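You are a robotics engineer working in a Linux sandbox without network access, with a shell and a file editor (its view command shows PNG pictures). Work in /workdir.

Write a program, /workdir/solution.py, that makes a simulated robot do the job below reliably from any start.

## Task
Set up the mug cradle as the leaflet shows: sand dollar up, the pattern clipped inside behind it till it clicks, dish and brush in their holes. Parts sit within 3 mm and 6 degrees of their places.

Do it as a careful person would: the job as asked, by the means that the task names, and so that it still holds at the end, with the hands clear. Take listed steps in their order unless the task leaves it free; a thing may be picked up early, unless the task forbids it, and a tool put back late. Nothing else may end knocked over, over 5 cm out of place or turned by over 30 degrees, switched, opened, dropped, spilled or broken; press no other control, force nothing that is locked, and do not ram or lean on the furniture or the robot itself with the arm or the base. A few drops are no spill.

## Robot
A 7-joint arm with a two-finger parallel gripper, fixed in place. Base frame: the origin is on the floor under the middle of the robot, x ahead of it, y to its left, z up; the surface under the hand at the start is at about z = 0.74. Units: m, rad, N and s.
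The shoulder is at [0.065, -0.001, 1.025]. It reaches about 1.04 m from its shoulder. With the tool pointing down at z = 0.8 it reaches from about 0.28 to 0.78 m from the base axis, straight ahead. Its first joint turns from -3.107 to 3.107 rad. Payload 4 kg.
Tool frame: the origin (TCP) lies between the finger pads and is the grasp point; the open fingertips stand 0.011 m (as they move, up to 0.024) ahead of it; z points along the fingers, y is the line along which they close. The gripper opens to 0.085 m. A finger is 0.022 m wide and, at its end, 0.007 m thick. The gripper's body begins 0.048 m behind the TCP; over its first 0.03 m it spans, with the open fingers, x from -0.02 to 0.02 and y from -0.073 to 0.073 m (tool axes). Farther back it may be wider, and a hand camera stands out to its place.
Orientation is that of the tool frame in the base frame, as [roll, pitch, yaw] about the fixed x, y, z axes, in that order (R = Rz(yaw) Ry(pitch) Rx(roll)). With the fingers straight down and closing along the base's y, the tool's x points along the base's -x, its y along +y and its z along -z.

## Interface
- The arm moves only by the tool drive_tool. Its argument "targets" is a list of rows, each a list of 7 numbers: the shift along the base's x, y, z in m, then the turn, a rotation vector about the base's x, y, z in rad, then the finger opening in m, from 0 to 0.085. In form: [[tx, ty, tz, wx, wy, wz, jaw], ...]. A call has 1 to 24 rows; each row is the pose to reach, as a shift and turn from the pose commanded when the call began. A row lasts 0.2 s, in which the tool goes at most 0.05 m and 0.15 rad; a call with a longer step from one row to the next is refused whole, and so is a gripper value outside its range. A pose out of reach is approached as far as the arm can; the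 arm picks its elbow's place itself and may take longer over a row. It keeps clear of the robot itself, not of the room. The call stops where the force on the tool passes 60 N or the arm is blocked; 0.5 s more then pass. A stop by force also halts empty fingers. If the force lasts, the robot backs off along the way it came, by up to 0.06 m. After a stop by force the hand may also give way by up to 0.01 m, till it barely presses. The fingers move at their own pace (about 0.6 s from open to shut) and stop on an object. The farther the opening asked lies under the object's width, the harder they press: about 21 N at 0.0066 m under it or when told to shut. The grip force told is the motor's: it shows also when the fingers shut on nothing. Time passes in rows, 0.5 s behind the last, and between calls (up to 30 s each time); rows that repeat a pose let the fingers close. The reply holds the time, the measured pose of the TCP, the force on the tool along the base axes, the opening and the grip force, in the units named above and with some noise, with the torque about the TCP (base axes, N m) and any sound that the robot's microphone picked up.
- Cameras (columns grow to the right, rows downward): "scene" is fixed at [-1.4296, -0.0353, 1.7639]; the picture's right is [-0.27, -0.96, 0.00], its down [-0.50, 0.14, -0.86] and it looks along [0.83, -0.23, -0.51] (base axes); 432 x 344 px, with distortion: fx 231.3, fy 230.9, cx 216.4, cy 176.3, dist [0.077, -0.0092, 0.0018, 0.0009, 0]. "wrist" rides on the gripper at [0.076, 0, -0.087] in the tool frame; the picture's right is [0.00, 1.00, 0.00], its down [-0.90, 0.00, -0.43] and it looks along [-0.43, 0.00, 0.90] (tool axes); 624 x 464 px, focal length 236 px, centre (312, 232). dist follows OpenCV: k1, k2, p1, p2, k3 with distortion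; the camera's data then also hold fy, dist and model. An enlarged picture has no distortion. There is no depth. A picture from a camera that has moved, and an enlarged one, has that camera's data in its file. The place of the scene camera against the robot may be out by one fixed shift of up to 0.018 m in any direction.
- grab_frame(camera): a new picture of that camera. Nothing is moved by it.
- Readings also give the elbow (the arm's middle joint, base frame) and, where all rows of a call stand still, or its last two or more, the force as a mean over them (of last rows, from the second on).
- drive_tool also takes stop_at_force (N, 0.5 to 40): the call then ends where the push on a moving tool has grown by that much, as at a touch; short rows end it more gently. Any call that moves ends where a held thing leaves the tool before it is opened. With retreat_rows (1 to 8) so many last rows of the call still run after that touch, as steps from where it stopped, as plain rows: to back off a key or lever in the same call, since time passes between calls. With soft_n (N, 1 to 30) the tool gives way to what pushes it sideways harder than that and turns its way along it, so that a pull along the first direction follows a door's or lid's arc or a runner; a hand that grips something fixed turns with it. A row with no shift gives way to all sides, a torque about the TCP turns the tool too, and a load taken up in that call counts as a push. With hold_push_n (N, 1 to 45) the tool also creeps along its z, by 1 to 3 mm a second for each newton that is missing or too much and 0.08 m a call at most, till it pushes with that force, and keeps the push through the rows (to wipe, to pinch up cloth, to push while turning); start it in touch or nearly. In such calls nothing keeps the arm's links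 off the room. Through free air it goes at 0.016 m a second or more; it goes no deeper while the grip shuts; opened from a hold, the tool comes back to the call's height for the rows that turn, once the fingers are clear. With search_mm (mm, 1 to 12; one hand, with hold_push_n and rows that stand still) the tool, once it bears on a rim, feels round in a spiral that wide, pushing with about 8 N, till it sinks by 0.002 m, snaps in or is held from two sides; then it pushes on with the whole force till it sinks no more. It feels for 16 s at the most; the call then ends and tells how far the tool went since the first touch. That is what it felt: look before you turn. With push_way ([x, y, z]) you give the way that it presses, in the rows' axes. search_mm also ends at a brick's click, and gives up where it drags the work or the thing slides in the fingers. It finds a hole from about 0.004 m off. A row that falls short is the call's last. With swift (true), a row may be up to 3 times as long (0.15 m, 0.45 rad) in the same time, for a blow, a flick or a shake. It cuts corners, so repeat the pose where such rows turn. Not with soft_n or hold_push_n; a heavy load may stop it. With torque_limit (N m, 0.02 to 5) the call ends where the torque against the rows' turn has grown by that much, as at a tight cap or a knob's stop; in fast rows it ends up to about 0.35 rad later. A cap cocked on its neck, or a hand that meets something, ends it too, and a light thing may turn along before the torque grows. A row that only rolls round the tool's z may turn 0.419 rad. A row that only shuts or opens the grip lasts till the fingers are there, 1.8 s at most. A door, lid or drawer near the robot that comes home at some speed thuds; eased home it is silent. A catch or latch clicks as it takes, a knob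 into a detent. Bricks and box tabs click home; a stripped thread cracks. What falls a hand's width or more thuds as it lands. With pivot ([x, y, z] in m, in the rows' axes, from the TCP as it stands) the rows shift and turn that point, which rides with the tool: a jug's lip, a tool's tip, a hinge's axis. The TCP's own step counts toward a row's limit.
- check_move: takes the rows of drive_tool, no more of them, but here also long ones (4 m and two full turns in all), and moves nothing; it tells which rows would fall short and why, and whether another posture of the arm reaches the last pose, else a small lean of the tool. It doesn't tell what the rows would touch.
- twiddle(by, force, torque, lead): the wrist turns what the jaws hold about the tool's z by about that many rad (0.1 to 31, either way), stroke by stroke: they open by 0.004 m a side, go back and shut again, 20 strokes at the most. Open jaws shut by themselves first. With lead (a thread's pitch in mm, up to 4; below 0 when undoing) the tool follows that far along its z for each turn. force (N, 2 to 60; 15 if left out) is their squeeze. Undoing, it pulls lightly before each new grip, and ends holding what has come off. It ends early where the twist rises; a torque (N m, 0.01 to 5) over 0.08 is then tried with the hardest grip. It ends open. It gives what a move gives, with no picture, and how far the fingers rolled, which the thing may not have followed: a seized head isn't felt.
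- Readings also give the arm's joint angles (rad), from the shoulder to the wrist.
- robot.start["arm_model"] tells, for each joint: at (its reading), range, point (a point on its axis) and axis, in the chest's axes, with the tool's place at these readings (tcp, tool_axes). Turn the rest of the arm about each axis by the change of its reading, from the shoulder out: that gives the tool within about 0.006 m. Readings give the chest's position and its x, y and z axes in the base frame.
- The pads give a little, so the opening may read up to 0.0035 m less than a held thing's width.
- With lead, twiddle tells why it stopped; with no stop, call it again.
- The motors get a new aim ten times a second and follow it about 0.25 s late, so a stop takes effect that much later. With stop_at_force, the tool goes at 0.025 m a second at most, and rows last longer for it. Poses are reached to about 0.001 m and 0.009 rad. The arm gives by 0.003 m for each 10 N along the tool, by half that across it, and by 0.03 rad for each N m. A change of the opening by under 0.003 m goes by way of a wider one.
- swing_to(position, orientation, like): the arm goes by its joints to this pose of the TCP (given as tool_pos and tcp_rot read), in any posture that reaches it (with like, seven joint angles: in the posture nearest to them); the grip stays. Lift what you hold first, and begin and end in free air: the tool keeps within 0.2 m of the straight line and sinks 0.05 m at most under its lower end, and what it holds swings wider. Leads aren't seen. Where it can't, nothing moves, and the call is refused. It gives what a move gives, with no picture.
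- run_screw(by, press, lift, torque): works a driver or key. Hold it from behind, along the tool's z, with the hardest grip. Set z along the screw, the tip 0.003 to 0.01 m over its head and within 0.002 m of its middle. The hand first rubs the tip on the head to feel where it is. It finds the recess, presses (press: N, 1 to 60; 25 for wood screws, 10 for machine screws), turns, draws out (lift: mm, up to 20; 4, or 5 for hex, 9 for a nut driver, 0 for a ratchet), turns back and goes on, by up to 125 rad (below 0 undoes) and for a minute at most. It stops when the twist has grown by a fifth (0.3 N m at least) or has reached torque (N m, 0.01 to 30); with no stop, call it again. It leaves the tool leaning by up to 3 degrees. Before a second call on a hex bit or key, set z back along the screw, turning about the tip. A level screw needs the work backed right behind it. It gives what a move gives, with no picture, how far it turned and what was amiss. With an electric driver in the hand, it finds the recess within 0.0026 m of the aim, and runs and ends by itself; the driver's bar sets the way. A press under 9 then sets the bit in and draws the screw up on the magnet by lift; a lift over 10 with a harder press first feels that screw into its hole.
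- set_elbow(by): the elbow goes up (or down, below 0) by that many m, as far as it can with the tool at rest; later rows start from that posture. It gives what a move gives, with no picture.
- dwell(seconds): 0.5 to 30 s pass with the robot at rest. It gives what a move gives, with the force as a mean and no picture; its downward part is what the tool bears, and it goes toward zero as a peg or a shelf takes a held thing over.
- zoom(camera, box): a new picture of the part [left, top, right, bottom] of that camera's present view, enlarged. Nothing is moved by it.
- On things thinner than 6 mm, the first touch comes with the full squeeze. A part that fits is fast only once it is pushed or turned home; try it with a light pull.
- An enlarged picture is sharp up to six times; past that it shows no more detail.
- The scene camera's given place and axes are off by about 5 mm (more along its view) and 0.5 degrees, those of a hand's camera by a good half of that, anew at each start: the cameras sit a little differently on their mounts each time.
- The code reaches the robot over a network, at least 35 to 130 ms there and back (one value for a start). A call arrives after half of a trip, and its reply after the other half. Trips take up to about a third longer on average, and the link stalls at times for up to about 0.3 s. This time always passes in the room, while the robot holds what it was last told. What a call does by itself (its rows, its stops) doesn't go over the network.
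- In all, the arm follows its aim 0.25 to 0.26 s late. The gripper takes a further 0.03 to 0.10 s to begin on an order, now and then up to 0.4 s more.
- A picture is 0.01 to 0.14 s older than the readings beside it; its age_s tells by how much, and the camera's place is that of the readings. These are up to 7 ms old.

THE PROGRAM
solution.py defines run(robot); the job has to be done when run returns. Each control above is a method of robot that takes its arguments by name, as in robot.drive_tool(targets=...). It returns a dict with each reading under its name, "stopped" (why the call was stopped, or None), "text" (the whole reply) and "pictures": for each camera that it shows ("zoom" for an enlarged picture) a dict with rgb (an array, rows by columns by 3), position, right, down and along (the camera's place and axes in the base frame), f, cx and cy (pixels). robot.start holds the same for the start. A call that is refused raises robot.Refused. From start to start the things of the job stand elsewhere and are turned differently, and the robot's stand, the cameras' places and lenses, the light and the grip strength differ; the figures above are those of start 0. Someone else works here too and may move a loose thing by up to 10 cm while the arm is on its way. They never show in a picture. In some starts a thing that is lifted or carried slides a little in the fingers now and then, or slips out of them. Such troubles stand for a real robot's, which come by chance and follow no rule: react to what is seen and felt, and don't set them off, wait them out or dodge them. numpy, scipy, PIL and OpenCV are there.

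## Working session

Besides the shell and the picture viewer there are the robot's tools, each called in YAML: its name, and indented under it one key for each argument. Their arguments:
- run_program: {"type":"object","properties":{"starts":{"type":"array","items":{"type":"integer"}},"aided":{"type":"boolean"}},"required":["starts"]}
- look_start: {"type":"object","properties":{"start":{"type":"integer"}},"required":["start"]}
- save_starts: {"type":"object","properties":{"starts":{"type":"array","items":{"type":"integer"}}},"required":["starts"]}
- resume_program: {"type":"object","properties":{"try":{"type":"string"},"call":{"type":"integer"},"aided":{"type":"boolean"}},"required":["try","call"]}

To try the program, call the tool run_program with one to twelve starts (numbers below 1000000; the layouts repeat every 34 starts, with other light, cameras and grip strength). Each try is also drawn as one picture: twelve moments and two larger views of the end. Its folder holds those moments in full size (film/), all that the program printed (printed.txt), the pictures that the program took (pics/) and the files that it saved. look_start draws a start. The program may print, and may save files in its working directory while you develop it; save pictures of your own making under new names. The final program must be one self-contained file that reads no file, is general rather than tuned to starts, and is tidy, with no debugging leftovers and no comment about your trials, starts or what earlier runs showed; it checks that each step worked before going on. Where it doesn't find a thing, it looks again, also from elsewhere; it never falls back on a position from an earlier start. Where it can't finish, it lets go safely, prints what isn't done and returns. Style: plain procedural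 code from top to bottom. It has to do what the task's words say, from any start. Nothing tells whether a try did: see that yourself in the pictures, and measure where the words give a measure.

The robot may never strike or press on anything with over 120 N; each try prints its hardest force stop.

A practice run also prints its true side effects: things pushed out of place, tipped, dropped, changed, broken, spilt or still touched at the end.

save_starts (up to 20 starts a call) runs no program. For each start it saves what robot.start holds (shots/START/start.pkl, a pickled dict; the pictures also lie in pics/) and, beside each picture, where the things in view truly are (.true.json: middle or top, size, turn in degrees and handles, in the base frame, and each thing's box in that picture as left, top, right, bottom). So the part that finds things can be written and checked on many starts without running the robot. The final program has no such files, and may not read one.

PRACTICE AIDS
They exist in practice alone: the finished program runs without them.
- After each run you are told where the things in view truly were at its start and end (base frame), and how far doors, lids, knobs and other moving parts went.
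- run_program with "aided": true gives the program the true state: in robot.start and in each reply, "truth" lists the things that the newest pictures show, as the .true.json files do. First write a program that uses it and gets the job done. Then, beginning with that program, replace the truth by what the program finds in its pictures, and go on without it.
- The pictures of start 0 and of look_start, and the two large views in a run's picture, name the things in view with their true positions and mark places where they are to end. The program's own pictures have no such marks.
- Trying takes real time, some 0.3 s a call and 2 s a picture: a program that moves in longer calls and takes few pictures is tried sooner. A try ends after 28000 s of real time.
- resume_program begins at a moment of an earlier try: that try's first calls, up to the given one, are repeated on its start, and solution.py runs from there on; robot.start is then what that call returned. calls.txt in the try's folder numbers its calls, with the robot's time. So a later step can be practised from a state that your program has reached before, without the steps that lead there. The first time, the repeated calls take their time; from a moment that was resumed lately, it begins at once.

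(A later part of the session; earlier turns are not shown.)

```bash
cd /workdir; cat > truth.py <<'E'
import json,pickle
def truth(s):
    seen={}
    for c in ('scene','wrist'):
        t=json.load(open(f'/workdir/shots/{s}/pics/000_{c}.true.json'))
        for x in t['things']:
            seen[(x['name'],tuple(x['centre']))]=x
    out={}
    for k,x in sorted(seen.items()): out.setdefault(x['name'],[]).append(x)
    return out
E
python3 -c "
from truth import *
import numpy as np
names=set()
for s in range(34):
    t=truth(s); names|=set(t)
    o=f'{s:2d} '
    for n in ['cradle parts board','cradle base','mug board','frosted glass mug','pattern clip','leaflet']:
        if n in t:
            x=t[n][0]; c=x['centre']; o+=f'| {c[0]:6.3f} {c[1]:6.3f} r{np.hypot(*c[:2]):.2f} {x[\"yaw\"]:5.0f}'
        else: o+='|'+' '*26
    print(o)
print(names)
"
```

```text
 0 |  0.091  0.634 r0.64   -54|  0.327  0.411 r0.53  -150|                          |  0.489  0.233 r0.54   -25|                          |                          
 1 |                          |  0.468  0.070 r0.47   -90|  0.448 -0.230 r0.50   -90|  0.461 -0.181 r0.50   -70|  0.555 -0.305 r0.63   -90|  0.743  0.046 r0.74   -88
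 2 |  0.480  0.399 r0.62   -89|  0.443  0.082 r0.45   -93|                          |  0.504 -0.169 r0.53   -64|  0.612 -0.282 r0.67   -84|                          
 3 |  0.173  0.658 r0.68   -44|  0.347  0.404 r0.53   -51|                          |  0.602  0.282 r0.66   -31|  0.753  0.244 r0.79   -51|                          
 4 |                          |  0.332  0.561 r0.65  -132|                          |  0.489  0.380 r0.62   -24|  0.643  0.361 r0.74   -44|                          
 5 |                          |  0.419  0.391 r0.57   -35|  0.624  0.157 r0.64   -45|  0.599  0.201 r0.63   -25|  0.753  0.180 r0.77   -45|  0.617  0.576 r0.84   -45
 6 |  0.154  0.611 r0.63   -52|  0.387  0.416 r0.57   -45|  0.574  0.187 r0.60   -45|  0.549  0.231 r0.60   -25|  0.703  0.209 r0.73   -45|                          
 7 |                          |  0.434  0.195 r0.48   -92|  0.524 -0.128 r0.54   -97|  0.543 -0.081 r0.55   -77|  0.603 -0.228 r0.64    97|                          
 8 |  0.157  0.679 r0.70   -51|  0.411  0.453 r0.61   132|                          |  0.600  0.293 r0.67   -22|  0.755  0.279 r0.80   -42|                          
 9 |                          |  0.468  0.070 r0.47   -90|  0.481 -0.213 r0.53   -86|  0.527 -0.176 r0.56   174|  0.593 -0.280 r0.66   -86|                          
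10 |                          |  0.317  0.416 r0.52   -45|  0.535  0.220 r0.58   -47|  0.511  0.264 r0.58   -27|  0.676  0.243 r0.72   -46|  0.542  0.612 r0.82   -46
11 |  0.031  0.673 r0.67   -36|  0.252  0.431 r0.50    70|                          |  0.465  0.278 r0.54   -26|  0.619  0.254 r0.67   -46|                          
12 |                          |  0.332  0.420 r0.54  -127|  0.512  0.188 r0.55   -47|  0.488  0.233 r0.54   -27|  0.641  0.206 r0.67   -47|                          
13 |                          |  0.260  0.391 r0.47   132|  0.530  0.210 r0.57   -43|  0.503  0.253 r0.56   -23|  0.658  0.238 r0.70   -43|  0.515  0.633 r0.82   -41
14 |  0.091  0.603 r0.61   -52|  0.352  0.380 r0.52   -45|                          |  0.516  0.189 r0.55   -25|  0.670  0.168 r0.69   -45|                          
15 |  0.118  0.567 r0.58   -49|  0.352  0.380 r0.52   -45|                          |  0.551  0.221 r0.59   -35|  0.699  0.173 r0.72   -55|                          
16 |                          |  0.313  0.377 r0.49  -142|  0.522  0.183 r0.55   -35|  0.489  0.222 r0.54   -15|  0.644  0.229 r0.68   -35|  0.545  0.564 r0.78   -40
17 |                          |  0.352  0.522 r0.63   -45|  0.553  0.301 r0.63   -44|  0.527  0.345 r0.63   -24|  0.682  0.325 r0.76   -44|                          
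18 |  0.003  0.699 r0.70   -48|  0.246  0.486 r0.54   -45|  0.444  0.260 r0.51   -45|  0.419  0.304 r0.52   -25|  0.573  0.283 r0.64   -45|  0.463  0.709 r0.85   -56
19 |  0.095  0.683 r0.69   -27|  0.352  0.451 r0.57   -45|                          |  0.548  0.289 r0.62   -27|  0.702  0.262 r0.75   -47|                          
20 |  0.141  0.710 r0.72   -55|  0.419  0.465 r0.63    44|                          |  0.560  0.304 r0.64   -25|  0.714  0.283 r0.77   -45|                          
21 |                          |  0.423  0.451 r0.62   -45|  0.638  0.243 r0.68   -51|  0.627  0.309 r0.70   -55|  0.769  0.252 r0.81   -51|                          
22 |  0.046  0.708 r0.71   -38|  0.310  0.470 r0.56   -46|                          |  0.497  0.315 r0.59   -28|  0.649  0.285 r0.71   -48|                          
23 |  0.143  0.628 r0.64   -58|  0.387  0.416 r0.57   -45|                          |  0.548  0.235 r0.60   -25|  0.703  0.214 r0.73   -45|                          
24 |  0.175  0.675 r0.70   -51|  0.390  0.422 r0.57  -127|                          |  0.602  0.298 r0.67   -67|  0.748  0.231 r0.78   -51|                          
25 |  0.231  0.614 r0.66   -56|  0.458  0.416 r0.62   -45|                          |  0.628  0.229 r0.67   -27|  0.782  0.203 r0.81   -47|                          
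26 |  0.075  0.704 r0.71   -42|  0.281  0.471 r0.55   127|                          |  0.504  0.329 r0.60   -33|  0.654  0.286 r0.71   -53|                          
27 |                          |  0.414  0.417 r0.59    55|  0.597  0.200 r0.63   -50|  0.575  0.246 r0.63   -30|  0.727  0.212 r0.76   -50|  0.605  0.612 r0.86   -43
28 |  0.168  0.619 r0.64   -36|  0.447  0.361 r0.57    48|                          |  0.624  0.233 r0.67  -137|  0.753  0.193 r0.78   -43|                          
29 |                          |  0.317  0.416 r0.52   -45|  0.511  0.198 r0.55   -51|  0.490  0.244 r0.55   -31|  0.642  0.207 r0.67   -51|  0.549  0.625 r0.83   -51
30 |                          |  0.317  0.416 r0.52   -45|  0.515  0.197 r0.55   -48|  0.492  0.242 r0.55   -28|  0.645  0.213 r0.68   -48|                          
31 |  0.151  0.652 r0.67   -58|  0.303  0.351 r0.46   -42|                          |  0.550  0.244 r0.60   -31|  0.702  0.208 r0.73   -51|                          
32 |                          |  0.352  0.451 r0.57   -45|  0.562  0.246 r0.61   -45|  0.536  0.290 r0.61   -25|  0.691  0.269 r0.74   -45|                          
33 |  0.131  0.615 r0.63   -44|  0.409  0.438 r0.60  -134|                          |  0.545  0.278 r0.61   -35|  0.701  0.230 r0.74   -49|                          
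{'pattern clip', 'notched saddle', 'mug board', 'paint dish', 'cradle base', 'red peg', 'cradle parts board', 'chubby blue brush', 'frosted glass mug', 'leaflet'}
```

View /workdir/runs/003_start1/pics/000_wrist.png

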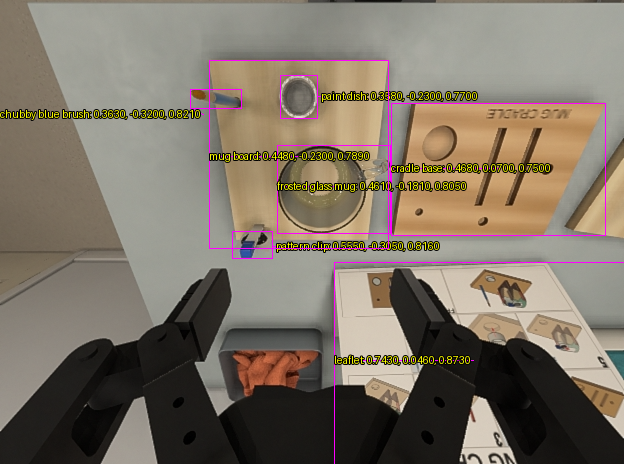

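```bash
cd /workdir; cat > lib0.py <<'E'
import numpy as np, pickle, json
from scipy.spatial.transform import Rotation as Rot
S={}
def Rof(r): return Rot.from_euler('xyz',r['tcp_rot']).as_matrix()
def frame(z,x):
    z=np.array(z,float); z/=np.linalg.norm(z); x=np.array(x,float); x-=z*(x@z); x/=np.linalg.norm(x)
    return np.column_stack([x,np.cross(z,x),z])
def init(robot):
    S['p']=np.array(robot.start['tool_pos']); S['R']=Rof(robot.start); S['jaw']=0.085; S['n']=0
def go(robot,p,R=None,jaw=None,step=0.045,**kw):
    p=np.array(p,float); R=S['R'] if R is None else R
    if jaw is not None: S['jaw']=jaw
    while True:
        d=p-S['p']; w=Rot.from_matrix(R@S['R'].T).as_rotvec()
        n=max(1,int(np.ceil(max(np.linalg.norm(d)/step,np.linalg.norm(w)/0.14))))
        m=min(n,24)
        rows=[[*(d*(i+1)/n),*(w*(i+1)/n),S['jaw']] for i in range(m)]
        r=robot.drive_tool(targets=[[float(v) for v in q] for q in rows],**kw)
        S['p']=S['p']+d*m/n; S['R']=Rot.from_rotvec(w*m/n).as_matrix()@S['R']
        if r['stopped'] or np.linalg.norm(S['p']-r['tool_pos'])>0.004:
            print('STOP',r['text']); S['p']=np.array(r['tool_pos']); S['R']=Rof(r); return r
        if m==n: return r
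def proj(c,P):
    d=np.array(P)-c['position']; z=d@c['along']
    return np.array([c['cx']+c['f']*(d@c['right'])/z,c['cy']+c['f']*(d@c['down'])/z]),z
def keep(name,c):
    pickle.dump(c,open(name+'.pkl','wb'))
    from PIL import Image
    Image.fromarray(c['rgb']).save(name+'.png')
def zoomat(robot,c,P,half,name):
    uv,z=proj(c,P); h=half*c['f']/z
    r=robot.zoom(camera='wrist',box=[int(max(0,uv[0]-h)),int(max(0,uv[1]-h)),int(min(624,uv[0]+h)),int(min(464,uv[1]+h))])
    keep(name,r['pictures']['zoom']); return r
def lookat(robot,P,z,x,dist,name):
    R=frame(z,x); p=np.array(P)-R[:,2]*dist-R@np.array([0.076,0,-0.087])
    r=go(robot,p,R)
    c=r['pictures'].get('wrist') or robot.grab_frame(camera='wrist')['pictures']['wrist']
    keep(name,c); print(name,r['tool_pos'],r['joint angles'],list(r['pictures'])); return c
E
cat lib0.py - > solution.py <<'E'
def run(robot):
    init(robot)
    print(robot.start['truth'])
    L=np.array([0.743,0.046,0.873])
    c=lookat(robot,L+[-0.02,0,-0.03],[0.6,0,-0.8],[-1,0,0],0.36,'leaf')
    up=np.array([0.59,0,0.81])
    r=zoomat(robot,c,L,0.23,'leaf_all'); print(r['text'], {k:v for k,v in r['pictures']['zoom'].items() if k!='rgb'})
    for i,a in enumerate((0.07,-0.02,-0.11)):
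        for j,b in enumerate((0.135,0,-0.135)):
            P=L+up*a+[0,b,0]
            c=lookat(robot,P,[0.75,0,-0.66],[-1,0,0],0.2,f'l{i}{j}')
            zoomat(robot,c,P,0.075,f'lz{i}{j}')
    c=lookat(robot,[0.468,0.07,0.76],[0,0,-1],[-1,0,0],0.28,'base')
    zoomat(robot,c,[0.468,0.07,0.76],0.15,'basez')
    c=lookat(robot,[0.45,0.4,0.76],[0,0,-1],[-1,0,0],0.30,'parts')
    zoomat(robot,c,[0.45,0.4,0.76],0.15,'partsz')
    go(robot,S['p']+[0,0,0.05])
    c=lookat(robot,[0.448,-0.23,0.76],[0,0,-1],[-1,0,0],0.33,'mb')
    zoomat(robot,c,[0.448,-0.23,0.76],0.17,'mbz')
    c=lookat(robot,[0.555,-0.305,0.816],[0,0,-1],[-1,0,0],0.22,'clip0')
    zoomat(robot,c,[0.555,-0.305,0.816],0.06,'clip0z')
    c=lookat(robot,[0.555,-0.305,0.816],[0.7,0,-0.7],[-1,0,0],0.33,'clip1')
    zoomat(robot,c,[0.555,-0.305,0.816],0.07,'clip1z')
    zoomat(robot,c,[0.461,-0.181,0.805],0.1,'mug1z')
    c=lookat(robot,[0.555,-0.305,0.816],[0,-0.7,-0.7],[-1,0,0],0.25,'clip2')
    zoomat(robot,c,[0.555,-0.305,0.816],0.07,'clip2z')
    go(robot,S['p']+[0,0,0.1])
    c=lookat(robot,[0.555,-0.305,0.816],[0,0.7,-0.7],[-1,0,0],0.28,'clip3')
    zoomat(robot,c,[0.555,-0.305,0.816],0.07,'clip3z')
    zoomat(robot,c,[0.461,-0.181,0.805],0.1,'mug3z')
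E
```

```text
(no output)
```

run_program:
  starts: [1]
  aided: true

```text
start 1: the program ran to its end; ended at 48 s after 55 calls; force stops 0; side effects: none; picture: runs/004_start1/film.png
truly, at the start (base frame, m): cradle base middle [0.468, 0.07, 0.75], turned -90.0 degrees; notched saddle middle [0.459, 0.465, 0.779], turned -99.0 degrees; notched saddle middle [0.45, 0.405, 0.779], turned -99.0 degrees; frosted glass mug middle [0.461, -0.181, 0.805], turned -70.0 degrees; paint dish middle [0.358, -0.23, 0.77], turned -90.0 degrees; chubby blue brush middle [0.363, -0.32, 0.821], turned -90.0 degrees; pattern clip middle [0.555, -0.305, 0.816], turned -90.0 degrees; mug board middle [0.448, -0.23, 0.789], turned -90.0 degrees; leaflet middle [0.743, 0.046, 0.873], turned -88.0 degrees
truly, at the end (base frame, m): cradle base middle [0.468, 0.07, 0.75], turned -90.0 degrees; notched saddle middle [0.459, 0.465, 0.779], turned -99.0 degrees; notched saddle middle [0.45, 0.405, 0.779], turned -99.0 degrees; frosted glass mug middle [0.461, -0.181, 0.805], turned -70.0 degrees; paint dish middle [0.358, -0.23, 0.77], turned -90.0 degrees; chubby blue brush middle [0.363, -0.32, 0.821], turned -90.0 degrees; pattern clip middle [0.555, -0.305, 0.816], turned -90.0 degrees; mug board middle [0.448, -0.23, 0.789], turned -90.0 degrees; orange t-shirt middle [0.917, -0.308, 0.781], its own corners (two of the hem, then the upper outer ends) [[0.899, -0.34, 0.745], [0.906, -0.28, 0.746], [0.888, -0.212, 0.745], [0.952, -0.372, 0.745]], the middle of its top edge [0.91, -0.275, 0.802], 16% lying open; grey shirt basket middle [0.913, -0.3, 0.77], turned -90.0 degrees; leaflet middle [0.743, 0.046, 0.873], turned -88.0 degrees
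] []
l21 [0.6429, 0.0458, 0.9156] [-0.19, 0.543, -0.429, 2.124, -0.684, -0.452, -2.464] []
l22 [0.6433, -0.0895, 0.9158] [-0.689, 0.6, -0.604, 2.091, -0.298, -0.311, -2.501] []
base [0.5451, 0.0694, 0.9524] [0.445, 0.527, 0.483, 1.511, -0.257, 1.162, -3.061] []
STOP t: 30.9
tool_pos: [0.5296, 0.3395, 0.9703]
tcp_rot: [3.14, 0.002, -3.14]
contact_force: [0.6, -0.6, 0.2]
wrist_torque: [0.01, -0.02, 0.02]
opening: 0.085
grip_force: 0.1
joint angles: [1.122, 1.279, 1.972, 1.112, -1.471, 2.051, -3.067]
elbow: [0.2487, 0.3595, 1.1411]
out of reach, approached as far as the arm can: row 7 (row 7: joint 6, 7 at its end (1 is at the shoulder); short by 0.02 m and 0.0 rad)
joints allow a turn about the tool's z of: [0.0, -6.109]
chest position: [-0.0001, 0.0, 1.0248]
chest axes: [[1.0, 0.0, 0.0], [0.0, 1.0, 0.0], [0.0, 0.0, 1.0]]
parts [0.5296, 0.3395, 0.9703] [1.122, 1.279, 1.972, 1.112, -1.471, 2.051, -3.067] []
STOP t: 32.3
tool_pos: [0.5288, 0.3381, 0.9777]
tcp_rot: [3.14, 0.002, -3.133]
contact_force: [0.1, -0.7, 0.2]
wrist_torque: [0.0, 0.04, 0.02]
opening: 0.085
grip_force: 0.1
joint angles: [1.121, 1.265, 1.974, 1.103, -1.461, 2.058, -3.061]
elbow: [0.2487, 0.357, 1.1447]
out of reach, approached as far as the arm can: row 1 (row 1: joint 6, 7 at its end (1 is at the shoulder); short by 0.017 m and 0.0 rad)
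joints allow a turn about the tool's z of: [0.0, -6.109]
chest position: [-0.0001, 0.0, 1.0248]
chest axes: [[1.0, 0.0, 0.0], [0.0, 1.0, 0.0], [0.0, 0.0, 1.0]]
mb [0.5238, -0.2302, 1.0017] [0.19, 0.92, 1.545, 1.318, -0.937, 1.707, -1.976] []
clip0 [0.6306, -0.3058, 0.9487] [-0.152, 1.114, 1.344, 0.749, -1.098, 1.763, -2.248] []
clip1 [0.4363, -0.3048, 1.041] [-0.056, 0.518, 1.494, 2.002, -1.344, 1.429, -1.133] []
clip2 [0.6297, -0.1903, 0.9305] [0.628, 1.435, 1.805, 1.344, -0.908, 1.286, -2.414] []
STOP t: 47.5
tool_pos: [0.629, -0.3401, 0.9832]
tcp_rot: [2.995, 0.003, -3.141]
contact_force: [-0.9, -0.4, -0.1]
wrist_torque: [0.02, 0.04, 0.0]
opening: 0.085
grip_force: 0.0
joint angles: [-0.569, 1.18, 1.213, 0.038, -1.335, 2.025, -2.588]
elbow: [0.3836, -0.221, 1.1792]
out of reach, approached as far as the arm can: row 8 (row 8: joint 4, 6 at its end (1 is at the shoulder); short by 0.02 m and 0.122 rad)
joints allow a turn about the tool's z of: [0.524, -5.585]
chest position: [-0.0001, 0.0, 1.0248]
chest axes: [[1.0, -0.0001, 0.0], [0.0001, 1.0, 0.0], [0.0, 0.0, 1.0]]
clip3 [0.629, -0.3401, 0.9832] [-0.569, 1.18, 1.213, 0.038, -1.335, 2.025, -2.588] []
```

```bash
cd /workdir; ls runs/004_start1 runs/004_start1/*/ | head -120 | tr '\n' ' '; head -c 3500 runs/004_start1/printed.txt | tail -c 2000; cat > mont.py <<'E'
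import sys
from PIL import Image
def mont(out,files,cols,w,rot=0):
    ims=[Image.open(f).convert('RGB') for f in files]
    if rot: ims=[i.rotate(rot,expand=True) for i in ims]
    ims=[i.resize((w,int(i.height*w/i.width)),Image.LANCZOS) for i in ims]
    h=max(i.height for i in ims); rows=-(-len(ims)//cols)
    W=Image.new('RGB',(w*cols,h*rows))
    for k,i in enumerate(ims): W.paste(i,(w*(k%cols),h*(k//cols)))
    W.save(out)
if __name__=='__main__':
    mont(sys.argv[1],sys.argv[5:],int(sys.argv[2]),int(sys.argv[3]),int(sys.argv[4]))
E
```

```text
runs/004_start1: base.pkl base.png basez.pkl basez.png calls.txt clip0.pkl clip0.png clip0z.pkl clip0z.png clip1.pkl clip1.png clip1z.pkl clip1z.png clip2.pkl clip2.png clip2z.pkl clip2z.png clip3.pkl clip3.png clip3z.pkl clip3z.png film film.png l00.pkl l00.png l01.pkl l01.png l02.pkl l02.png l10.pkl l10.png l11.pkl l11.png l12.pkl l12.png l20.pkl l20.png l21.pkl l21.png l22.pkl l22.png leaf.pkl leaf.png leaf_all.pkl leaf_all.png lz00.pkl lz00.png lz01.pkl lz01.png lz02.pkl lz02.png lz10.pkl lz10.png lz11.pkl lz11.png lz12.pkl lz12.png lz20.pkl lz20.png lz21.pkl lz21.png lz22.pkl lz22.png mb.pkl mb.png mbz.pkl mbz.png mug1z.pkl mug1z.png mug3z.pkl mug3z.png parts.pkl parts.png partsz.pkl partsz.png pics printed.txt solution.py  runs/004_start1/film/: 00_0s.png 01_6s.png 02_6s.png 03_13s.png 04_19s.png 05_27s.png 06_27s.png 07_32s.png 08_37s.png 09_43s.png 10_43s.png 11_48s.png  runs/004_start1/pics/: 000_scene.json 000_scene.png 000_wrist.json 000_wrist.png 002_wrist.json 002_wrist.png 003_zoom.json 003_zoom.png 005_wrist.json 005_wrist.png 006_zoom.json 006_zoom.png 009_wrist.json 009_wrist.png 010_zoom.json 010_zoom.png 012_wrist.json 012_wrist.png 013_zoom.json 013_zoom.png 015_wrist.json 015_wrist.png 016_zoom.json 016_zoom.png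 019_wrist.json -0.0018]), 'down': array([4.652e-01, 3.000e-04, 8.852e-01]), 'along': array([ 0.8852, -0.0034, -0.4652]), 'f': 349.5, 'cx': 315.7, 'cy': 343.9, 'age_s': 0.084}
l00 [0.7502, 0.1812, 1.0613] [0.983, 0.682, 1.068, 1.499, -0.827, 0.49, -2.854] []
l01 [0.7499, 0.0461, 1.0617] [0.628, 0.52, 0.817, 1.616, -0.953, 0.407, -2.442] []
l02 [0.7494, -0.0892, 1.0618] [0.227, 0.496, 0.644, 1.59, -1.112, 0.513, -2.08] []
l10 [0.6959, 0.1814, 0.9878] [1.007, 0.627, 0.899, 1.791, -1.061, 0.183, -2.583] []
l11 [0.6961, 0.0458, 0.9878] [0.188, 0.431, 0.106, 1.892, -1.028, -0.045, -2.21] []
l12 [0.697, -0.0888, 0.9886] [-0.485, 0.478, -0.37, 1.852, -0.798, 0.007, -2.117] []
l20 [0.6438, 0.1797, 0.9162] [0.223, 0.586, -0.346, 1.995, -1.143, -0.564, -2.272] []
l21 [0.6429, 0.0458, 0.9156] [-0.19, 0.543, -0.429, 2.124, -0.684, -0.452, -2.464] []
l22 [0.6433, -0.0895, 0.9158] [-0.689, 0.6, -0.604, 2.091, -0.298, -0.311, -2.501] []
base [0.5451, 0.0694, 0.9524] [0.445, 0.527, 0.483, 1.511, -0.257, 1.162, -3.061] []
STOP t: 30.9
tool_pos: [0.5296, 0.3395, 0.9703]
tcp_rot: [3.14, 0.002, -3.14]
contact_force: [0.6, -0.6, 0.2]
wrist_torque: [0.01, -0.02, 0.02]
opening: 0.085
grip_force: 0.1
joint angles: [1.122, 1.279, 1.972, 1.112, -1.471, 2.051, -3.067]
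elbow: [0.2487, 0.3595, 1.1411]
out of reach, approached as far as the arm can: row 7 (row 7: joint 6, 7 at its end (1 is at the shoulder); short by 0.02 m and 0.0 rad)
joints allow a turn about the tool's z of: [0.0, -6.109]
chest position: [-0.0001, 0.0, 1.0248]
chest axes: [[1.0, 0.0, 0.0], [0.0, 1.0, 0.0], [0.0, 0.0, 1.0]]
parts [0.5296, 0.3395, 0.9703] [1.122, 1.279, 1.972, 1.112, -1.471, 2.051, -3.067] []
STOP t: 32.3
tool_pos: [0.5288, 0.3381, 0.9777]
tcp_rot: [3.14, 0.002, -3.133]
contact_force: [0.1, -0.7, 0.2]
wrist_torque: [0.0, 0.04, 0.02]
opening: 0.085
grip_force: 0.1
joint angles: [1.121, 1.265, 1.974, 1.103, -1.461, 2.058, -3.061]
elbow: [0.2487, 0.357, 1.1447]
out of reach, approached as far as the arm can: row 1 (row 1: joint 
```

```bash
cd /workdir; D=runs/004_start1; python3 mont.py pics/a.png 3 600 180 $D/lz*.png; python3 mont.py pics/b.png 1 1000 180 $D/leaf_all.png; python3 -c "
from PIL import Image; print(Image.open('$D/lz00.png').size,Image.open('$D/leaf_all.png').size)"; cat $D/calls.txt | head -8 | cut -c1-200
```

```text
(624, 464) (624, 464)
1 2.1 s drive_tool
2 2.2 s grab_frame
3 2.5 s zoom
4 4.2 s drive_tool
5 4.4 s grab_frame
6 4.6 s zoom
7 6.2 s drive_tool
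8 6.3 s grab_frame
```

View /workdir/pics/b.png

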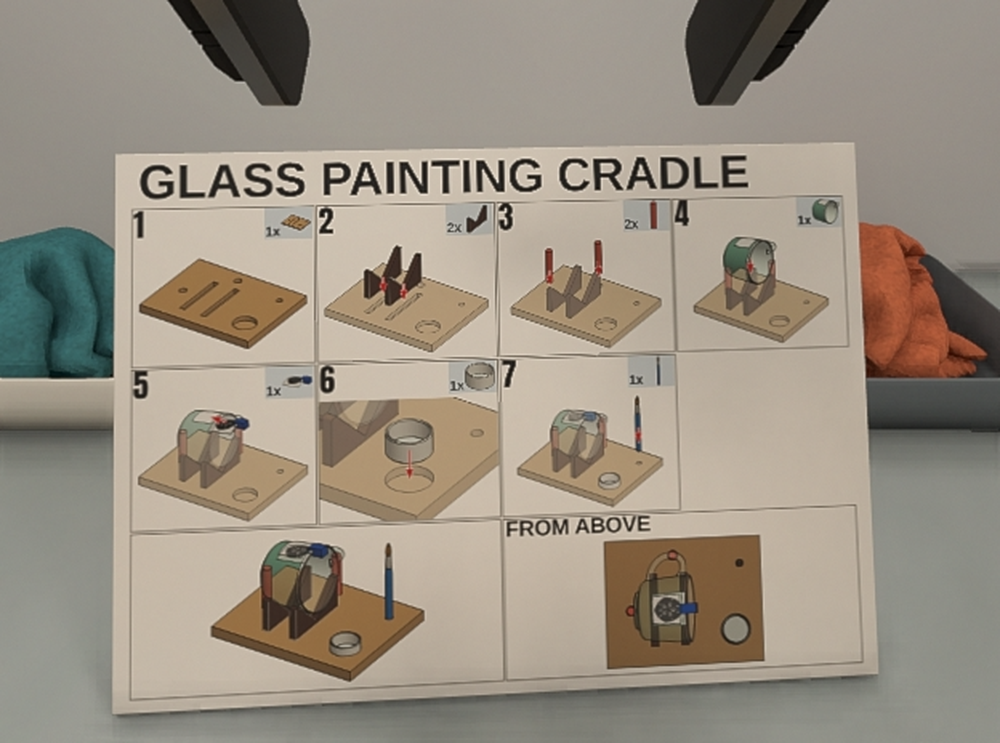

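View /workdir/pics/a.png

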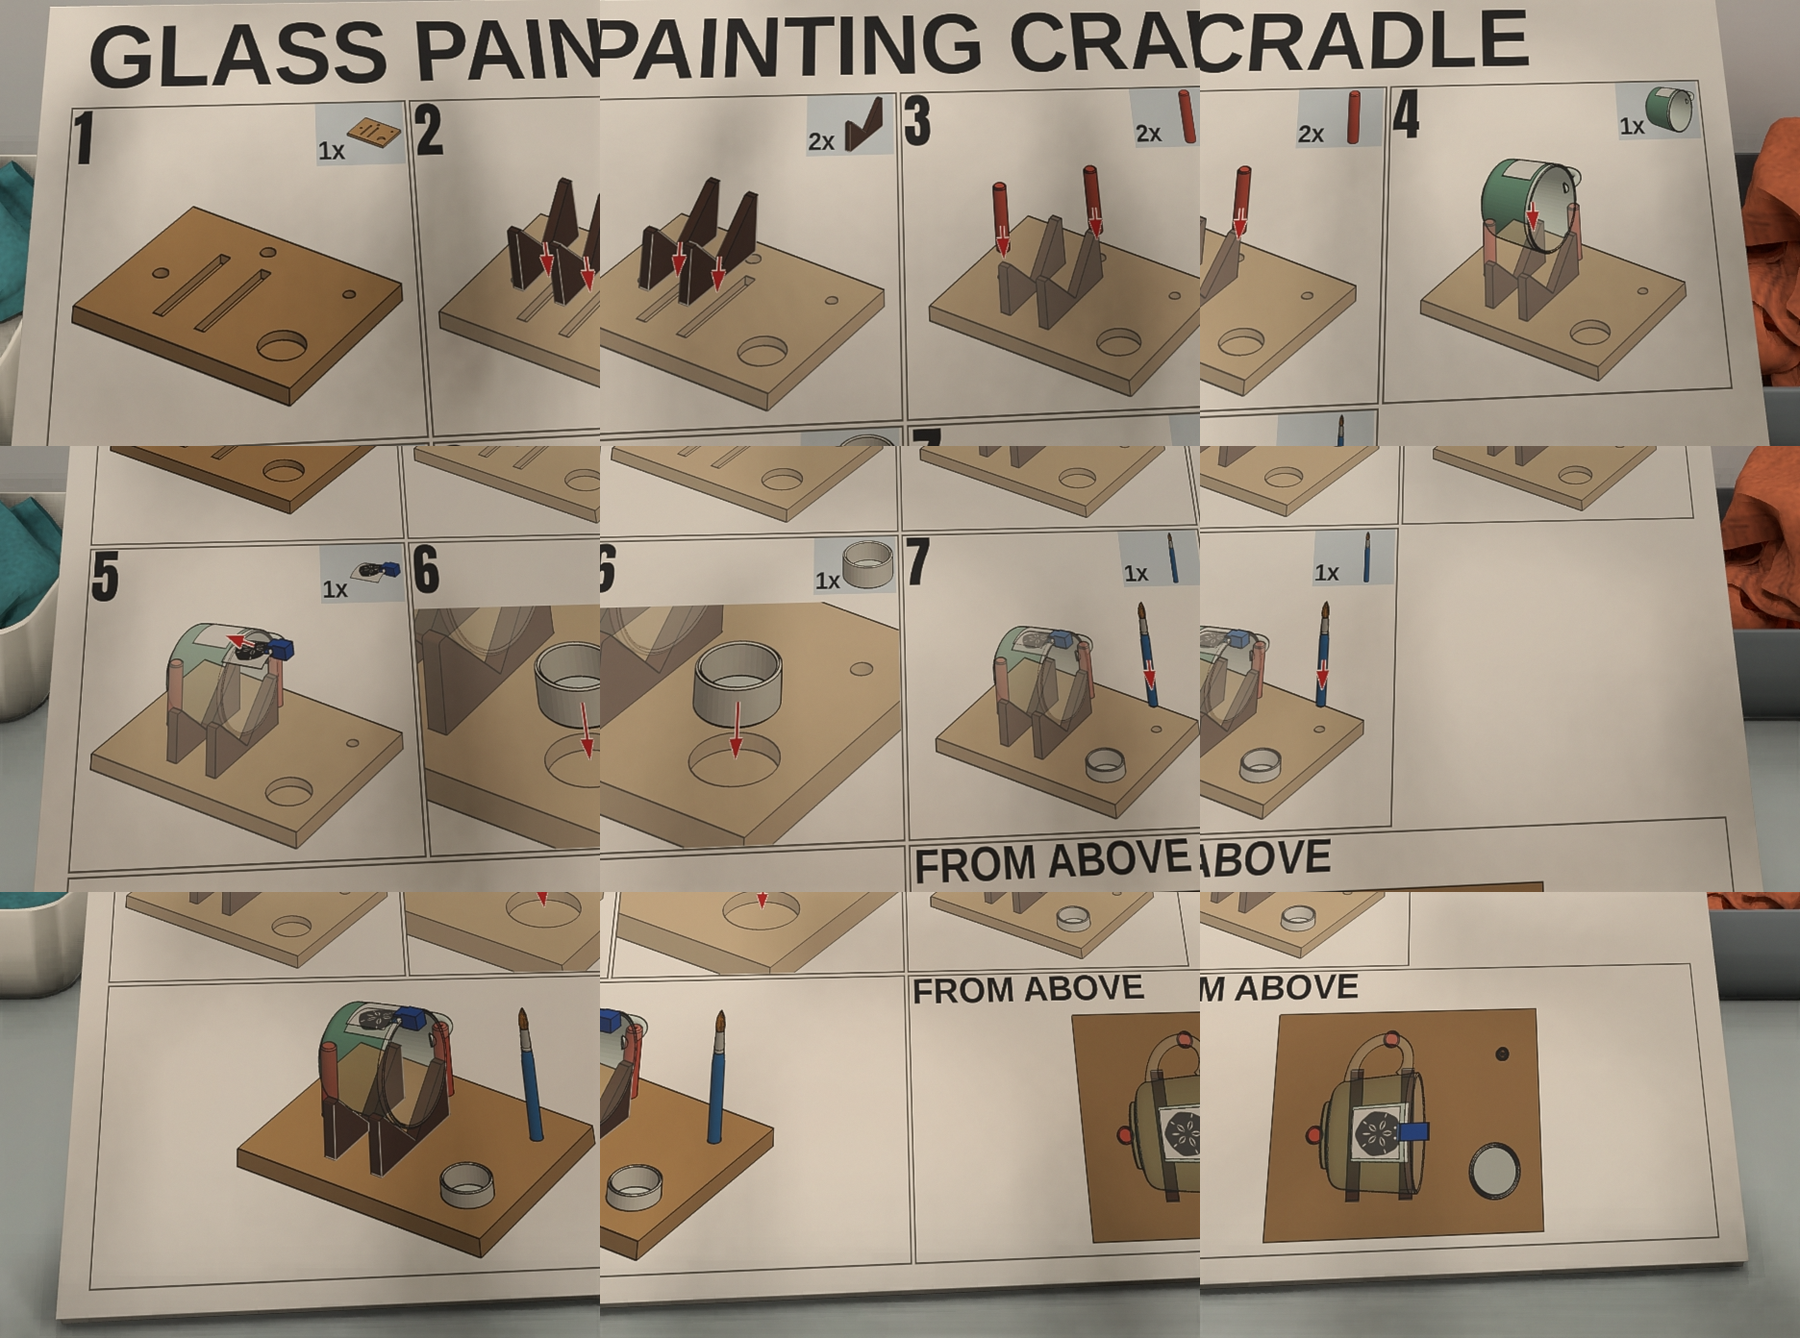

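```bash
cd /workdir; D=runs/004_start1; python3 mont.py pics/a.png 3 624 180 $D/{basez,partsz,mbz,clip0z,clip1z,clip2z,clip3z,mug1z,mug3z}.png
```

```text
(no output)
```

View /workdir/pics/a.png

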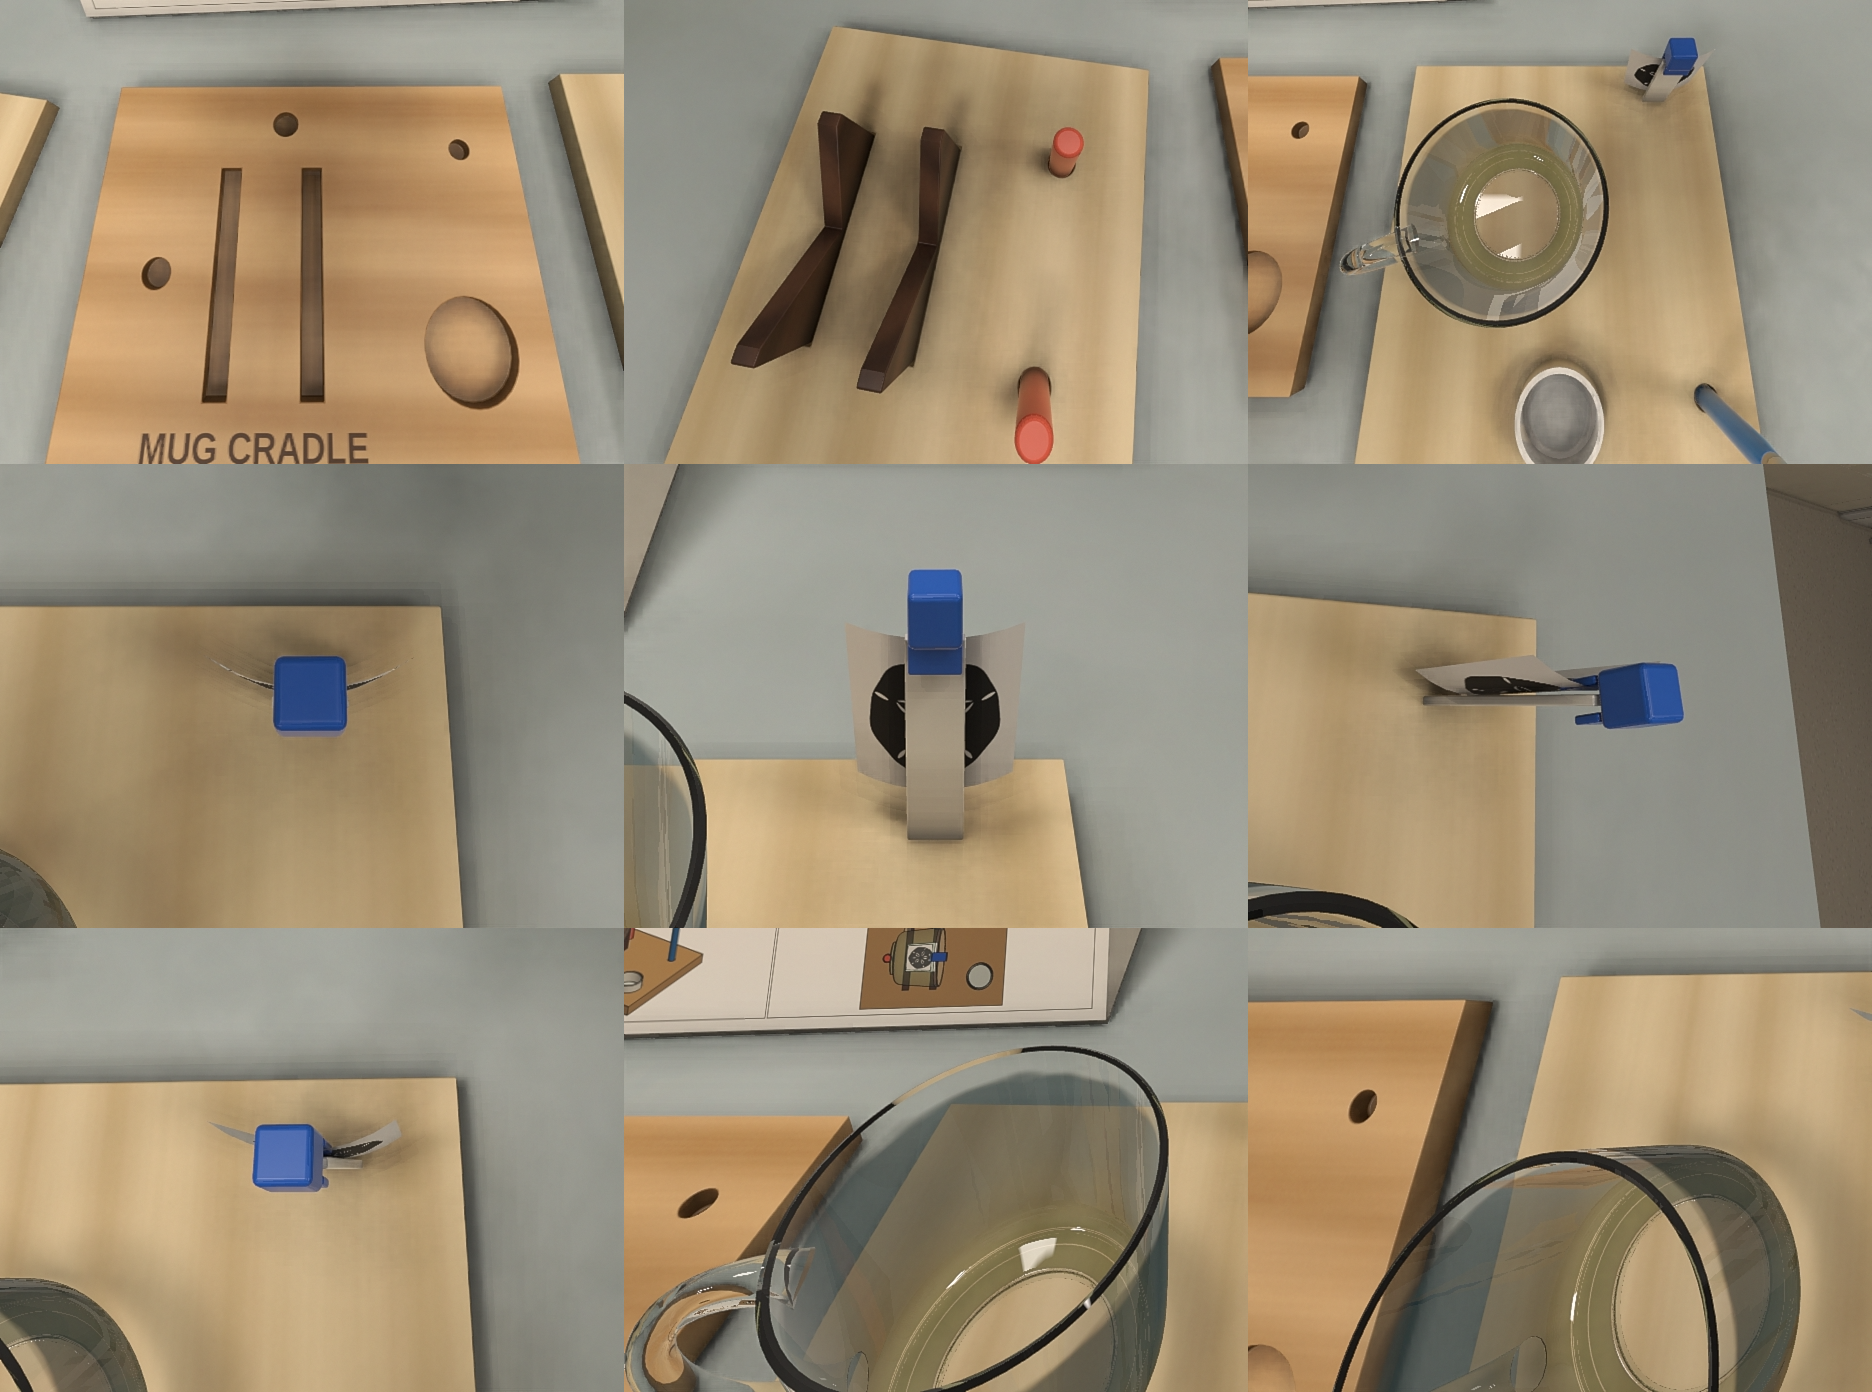

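```bash
cd /workdir; python3 -c "
from truth import *
import numpy as np
from scipy.spatial.transform import Rotation as Rot
np.set_printoptions(precision=4,suppress=True,linewidth=200)
for s in range(0,34):
    d=pickle.load(open(f'shots/{s}/start.pkl','rb'))
    R=Rot.from_euler('xyz',d['tcp_rot']).as_matrix(); c=d['pictures']['wrist']
    t=truth(s)
    if s<10: print(s,R.T@(c['position']-d['tool_pos']),R.T@c['right'],R.T@c['along'],c['cx'],c['cy'],c.get('dist'))
    x=t.get('pattern clip',[None])[0]
    if x and (x['tilt']!=6 or x['foot_top_z']!=[0.775,0.857]): print('clip',s,x)
    if t['cradle base'][0]['foot_top_z']!=[0.74,0.76]: print(s,'z')
    if 'cradle parts board' in t:
      b=t['cradle parts board'][0]; Rb=Rot.from_euler('z',b['yaw'],degrees=True).as_matrix()
      if any(abs(x['yaw']-b['yaw'])>1 for x in t['notched saddle']): print(s,'saddle',t['notched saddle'])
      if s<7:print('   ',[ (Rb.T@(np.array(x['centre'])-b['centre']))[:2].round(3) for x in t['notched saddle']+t['red peg']])
    if 'mug board' in t:
      b=t['mug board'][0]; Rb=Rot.from_euler('z',b['yaw'],degrees=True).as_matrix()
      print('  m',s,[ ((Rb.T@(np.array(x['centre'])-b['centre']))[:2].round(3).tolist(),x['yaw']-b['yaw']) for n in ['frosted glass mug','paint dish','chubby blue brush','pattern clip'] for x in t.get(n,[])])
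"
python3 - <<'E'
import pickle,cv2,numpy as np
c=pickle.load(open('/workdir/runs/004_start1/basez.pkl','rb'))
s=0.00025
X,Y=np.meshgrid(np.arange(-0.15,0.15,s),np.arange(0.12,-0.12,-s))
P=np.stack([0.468+Y,0.07-X,0*X+0.76],-1)-c['position']
z=P@c['along']; u=c['cx']+c['f']*(P@c['right'])/z; v=c['cy']+c['f']*(P@c['down'])/z
im=cv2.remap(c['rgb'],u.astype('f4'),v.astype('f4'),cv2.INTER_CUBIC)
for k in range(0,1200,40): cv2.line(im,(k,0),(k,959),(0,0,255) if k%200==0 else (120,120,120),1)
for k in range(0,960,40): cv2.line(im,(0,k),(1199,k),(0,0,255) if k%200==80 else (120,120,120),1)
cv2.imwrite('/workdir/pics/a.png',im[...,::-1])
E
```

```text
0 [ 0.0757 -0.0007 -0.0872] [ 0.0007  1.     -0.0023] [-0.4316  0.0024  0.9021] 312.0 232.0 None
    [array([-0.071, -0.   ]), array([-0.01, -0.  ]), array([ 0.065, -0.06 ]), array([0.064, 0.061])]
1 [ 0.0766  0.0009 -0.087 ] [-0.0004  1.      0.0007] [-0.4305 -0.0008  0.9026] 312.0 232.0 None
  m 1 [([-0.049, 0.013], 20.0), ([-0.0, -0.09], 0.0), ([0.09, -0.085], 0.0), ([0.075, 0.107], 0.0)]
2 [ 0.0769 -0.0007 -0.0868] [ 0.0006  1.     -0.0004] [-0.4313  0.0006  0.9023] 312.0 232.0 None
    [array([-0.07 , -0.001]), array([-0.01 , -0.001]), array([ 0.066, -0.06 ]), array([0.065, 0.06 ])]
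3 [ 0.0754  0.0005 -0.0873] [0.0009 1.     0.    ] [-0.4297  0.0004  0.903 ] 312.0 232.0 None
    [array([-0.07 ,  0.001]), array([-0.01,  0.  ]), array([ 0.065, -0.061]), array([0.066, 0.06 ])]
4 [ 0.0756 -0.0003 -0.0871] [-0.0006  1.     -0.0002] [-0.4309 -0.      0.9023] 312.0 232.0 None
5 [ 0.0772  0.0001 -0.0872] [-0.0008  1.      0.0015] [-0.4297 -0.0016  0.903 ] 312.0 232.0 None
  m 5 [([-0.049, 0.013], 20.0), ([0.001, -0.09], 0.0), ([0.091, -0.085], 0.0), ([0.075, 0.107], 0.0)]
6 [ 0.0769  0.0006 -0.087 ] [ 0.0008  1.     -0.0011] [-0.4301  0.0013  0.9028] 312.0 232.0 None
    [array([-0.07, -0.  ]), array([-0.01,  0.  ]), array([ 0.066, -0.06 ]), array([0.066, 0.06 ])]
  m 6 [([-0.049, 0.013], 20.0), ([-0.001, -0.09], 0.0), ([0.09, -0.086], 0.0), ([0.076, 0.107], 0.0)]
7 [ 0.0772  0.0004 -0.0873] [-0.0002  1.      0.0005] [-0.4307 -0.0006  0.9024] 312.0 232.0 None
clip 7 {'name': 'pattern clip', 'centre': [0.603, -0.228, 0.798], 'size': [0.056, 0.024, 0.08], 'yaw': 97.0, 'tilt': 2, 'foot_top_z': [0.757, 0.838], 'box': [250, 224, 285, 260]}
  m 7 [([-0.049, 0.013], 20.0), ([0.0, -0.091], 0.0), ([0.09, -0.086], 0.0), ([0.09, 0.091], 194.0)]
8 [ 0.076   0.0012 -0.0868] [0.0012 1.     0.0007] [-0.4306 -0.0001  0.9025] 312.0 232.0 None
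9 [ 0.0771  0.0007 -0.087 ] [ 0.0006  1.     -0.0014] [-0.4308  0.0014  0.9024] 312.0 232.0 None
  m 9 [([-0.034, 0.048], 260.0), ([-0.0, -0.09], 0.0), ([0.089, -0.085], 0.0), ([0.075, 0.107], 0.0)]
clip 10 {'name': 'pattern clip', 'centre': [0.676, 0.243, 0.798], 'size': [0.056, 0.024, 0.08], 'yaw': -46.0, 'tilt': 2, 'foot_top_z': [0.757, 0.838], 'box': [257, 341, 280, 372]}
  m 10 [([-0.049, 0.012], 20.0), ([-0.0, -0.091], 0.0), ([0.089, -0.086], 0.0), ([0.079, 0.119], 1.0)]
  m 12 [([-0.049, 0.013], 20.0), ([-0.0, -0.09], 0.0), ([0.089, -0.085], 0.0), ([0.075, 0.107], 0.0)]
  m 13 [([-0.049, 0.013], 20.0), ([0.0, -0.09], 0.0), ([0.091, -0.085], 0.0), ([0.075, 0.108], 0.0)]
  m 16 [([-0.049, 0.013], 20.0), ([0.001, -0.09], 0.0), ([0.09, -0.085], 0.0), ([0.074, 0.108], 0.0)]
  m 17 [([-0.049, 0.014], 20.0), ([-0.001, -0.09], 0.0), ([0.089, -0.085], 0.0), ([0.076, 0.107], 0.0)]
  m 18 [([-0.049, 0.013], 20.0), ([-0.001, -0.09], 0.0), ([0.091, -0.085], 0.0), ([0.075, 0.107], 0.0)]
  m 21 [([-0.058, 0.033], -4.0), ([0.0, -0.09], 0.0), ([0.09, -0.084], 0.0), ([0.075, 0.107], 0.0)]
  m 27 [([-0.049, 0.013], 20.0), ([0.0, -0.09], 0.0), ([0.09, -0.084], 0.0), ([0.074, 0.107], 0.0)]
  m 29 [([-0.049, 0.013], 20.0), ([0.001, -0.089], 0.0), ([0.091, -0.085], 0.0), ([0.075, 0.107], 0.0)]
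  m 30 [([-0.049, 0.013], 20.0), ([-0.0, -0.09], 0.0), ([0.09, -0.085], 0.0), ([0.075, 0.107], 0.0)]
  m 32 [([-0.049, 0.013], 20.0), ([-0.0, -0.091], 0.0), ([0.091, -0.085], 0.0), ([0.075, 0.107], 0.0)]
```

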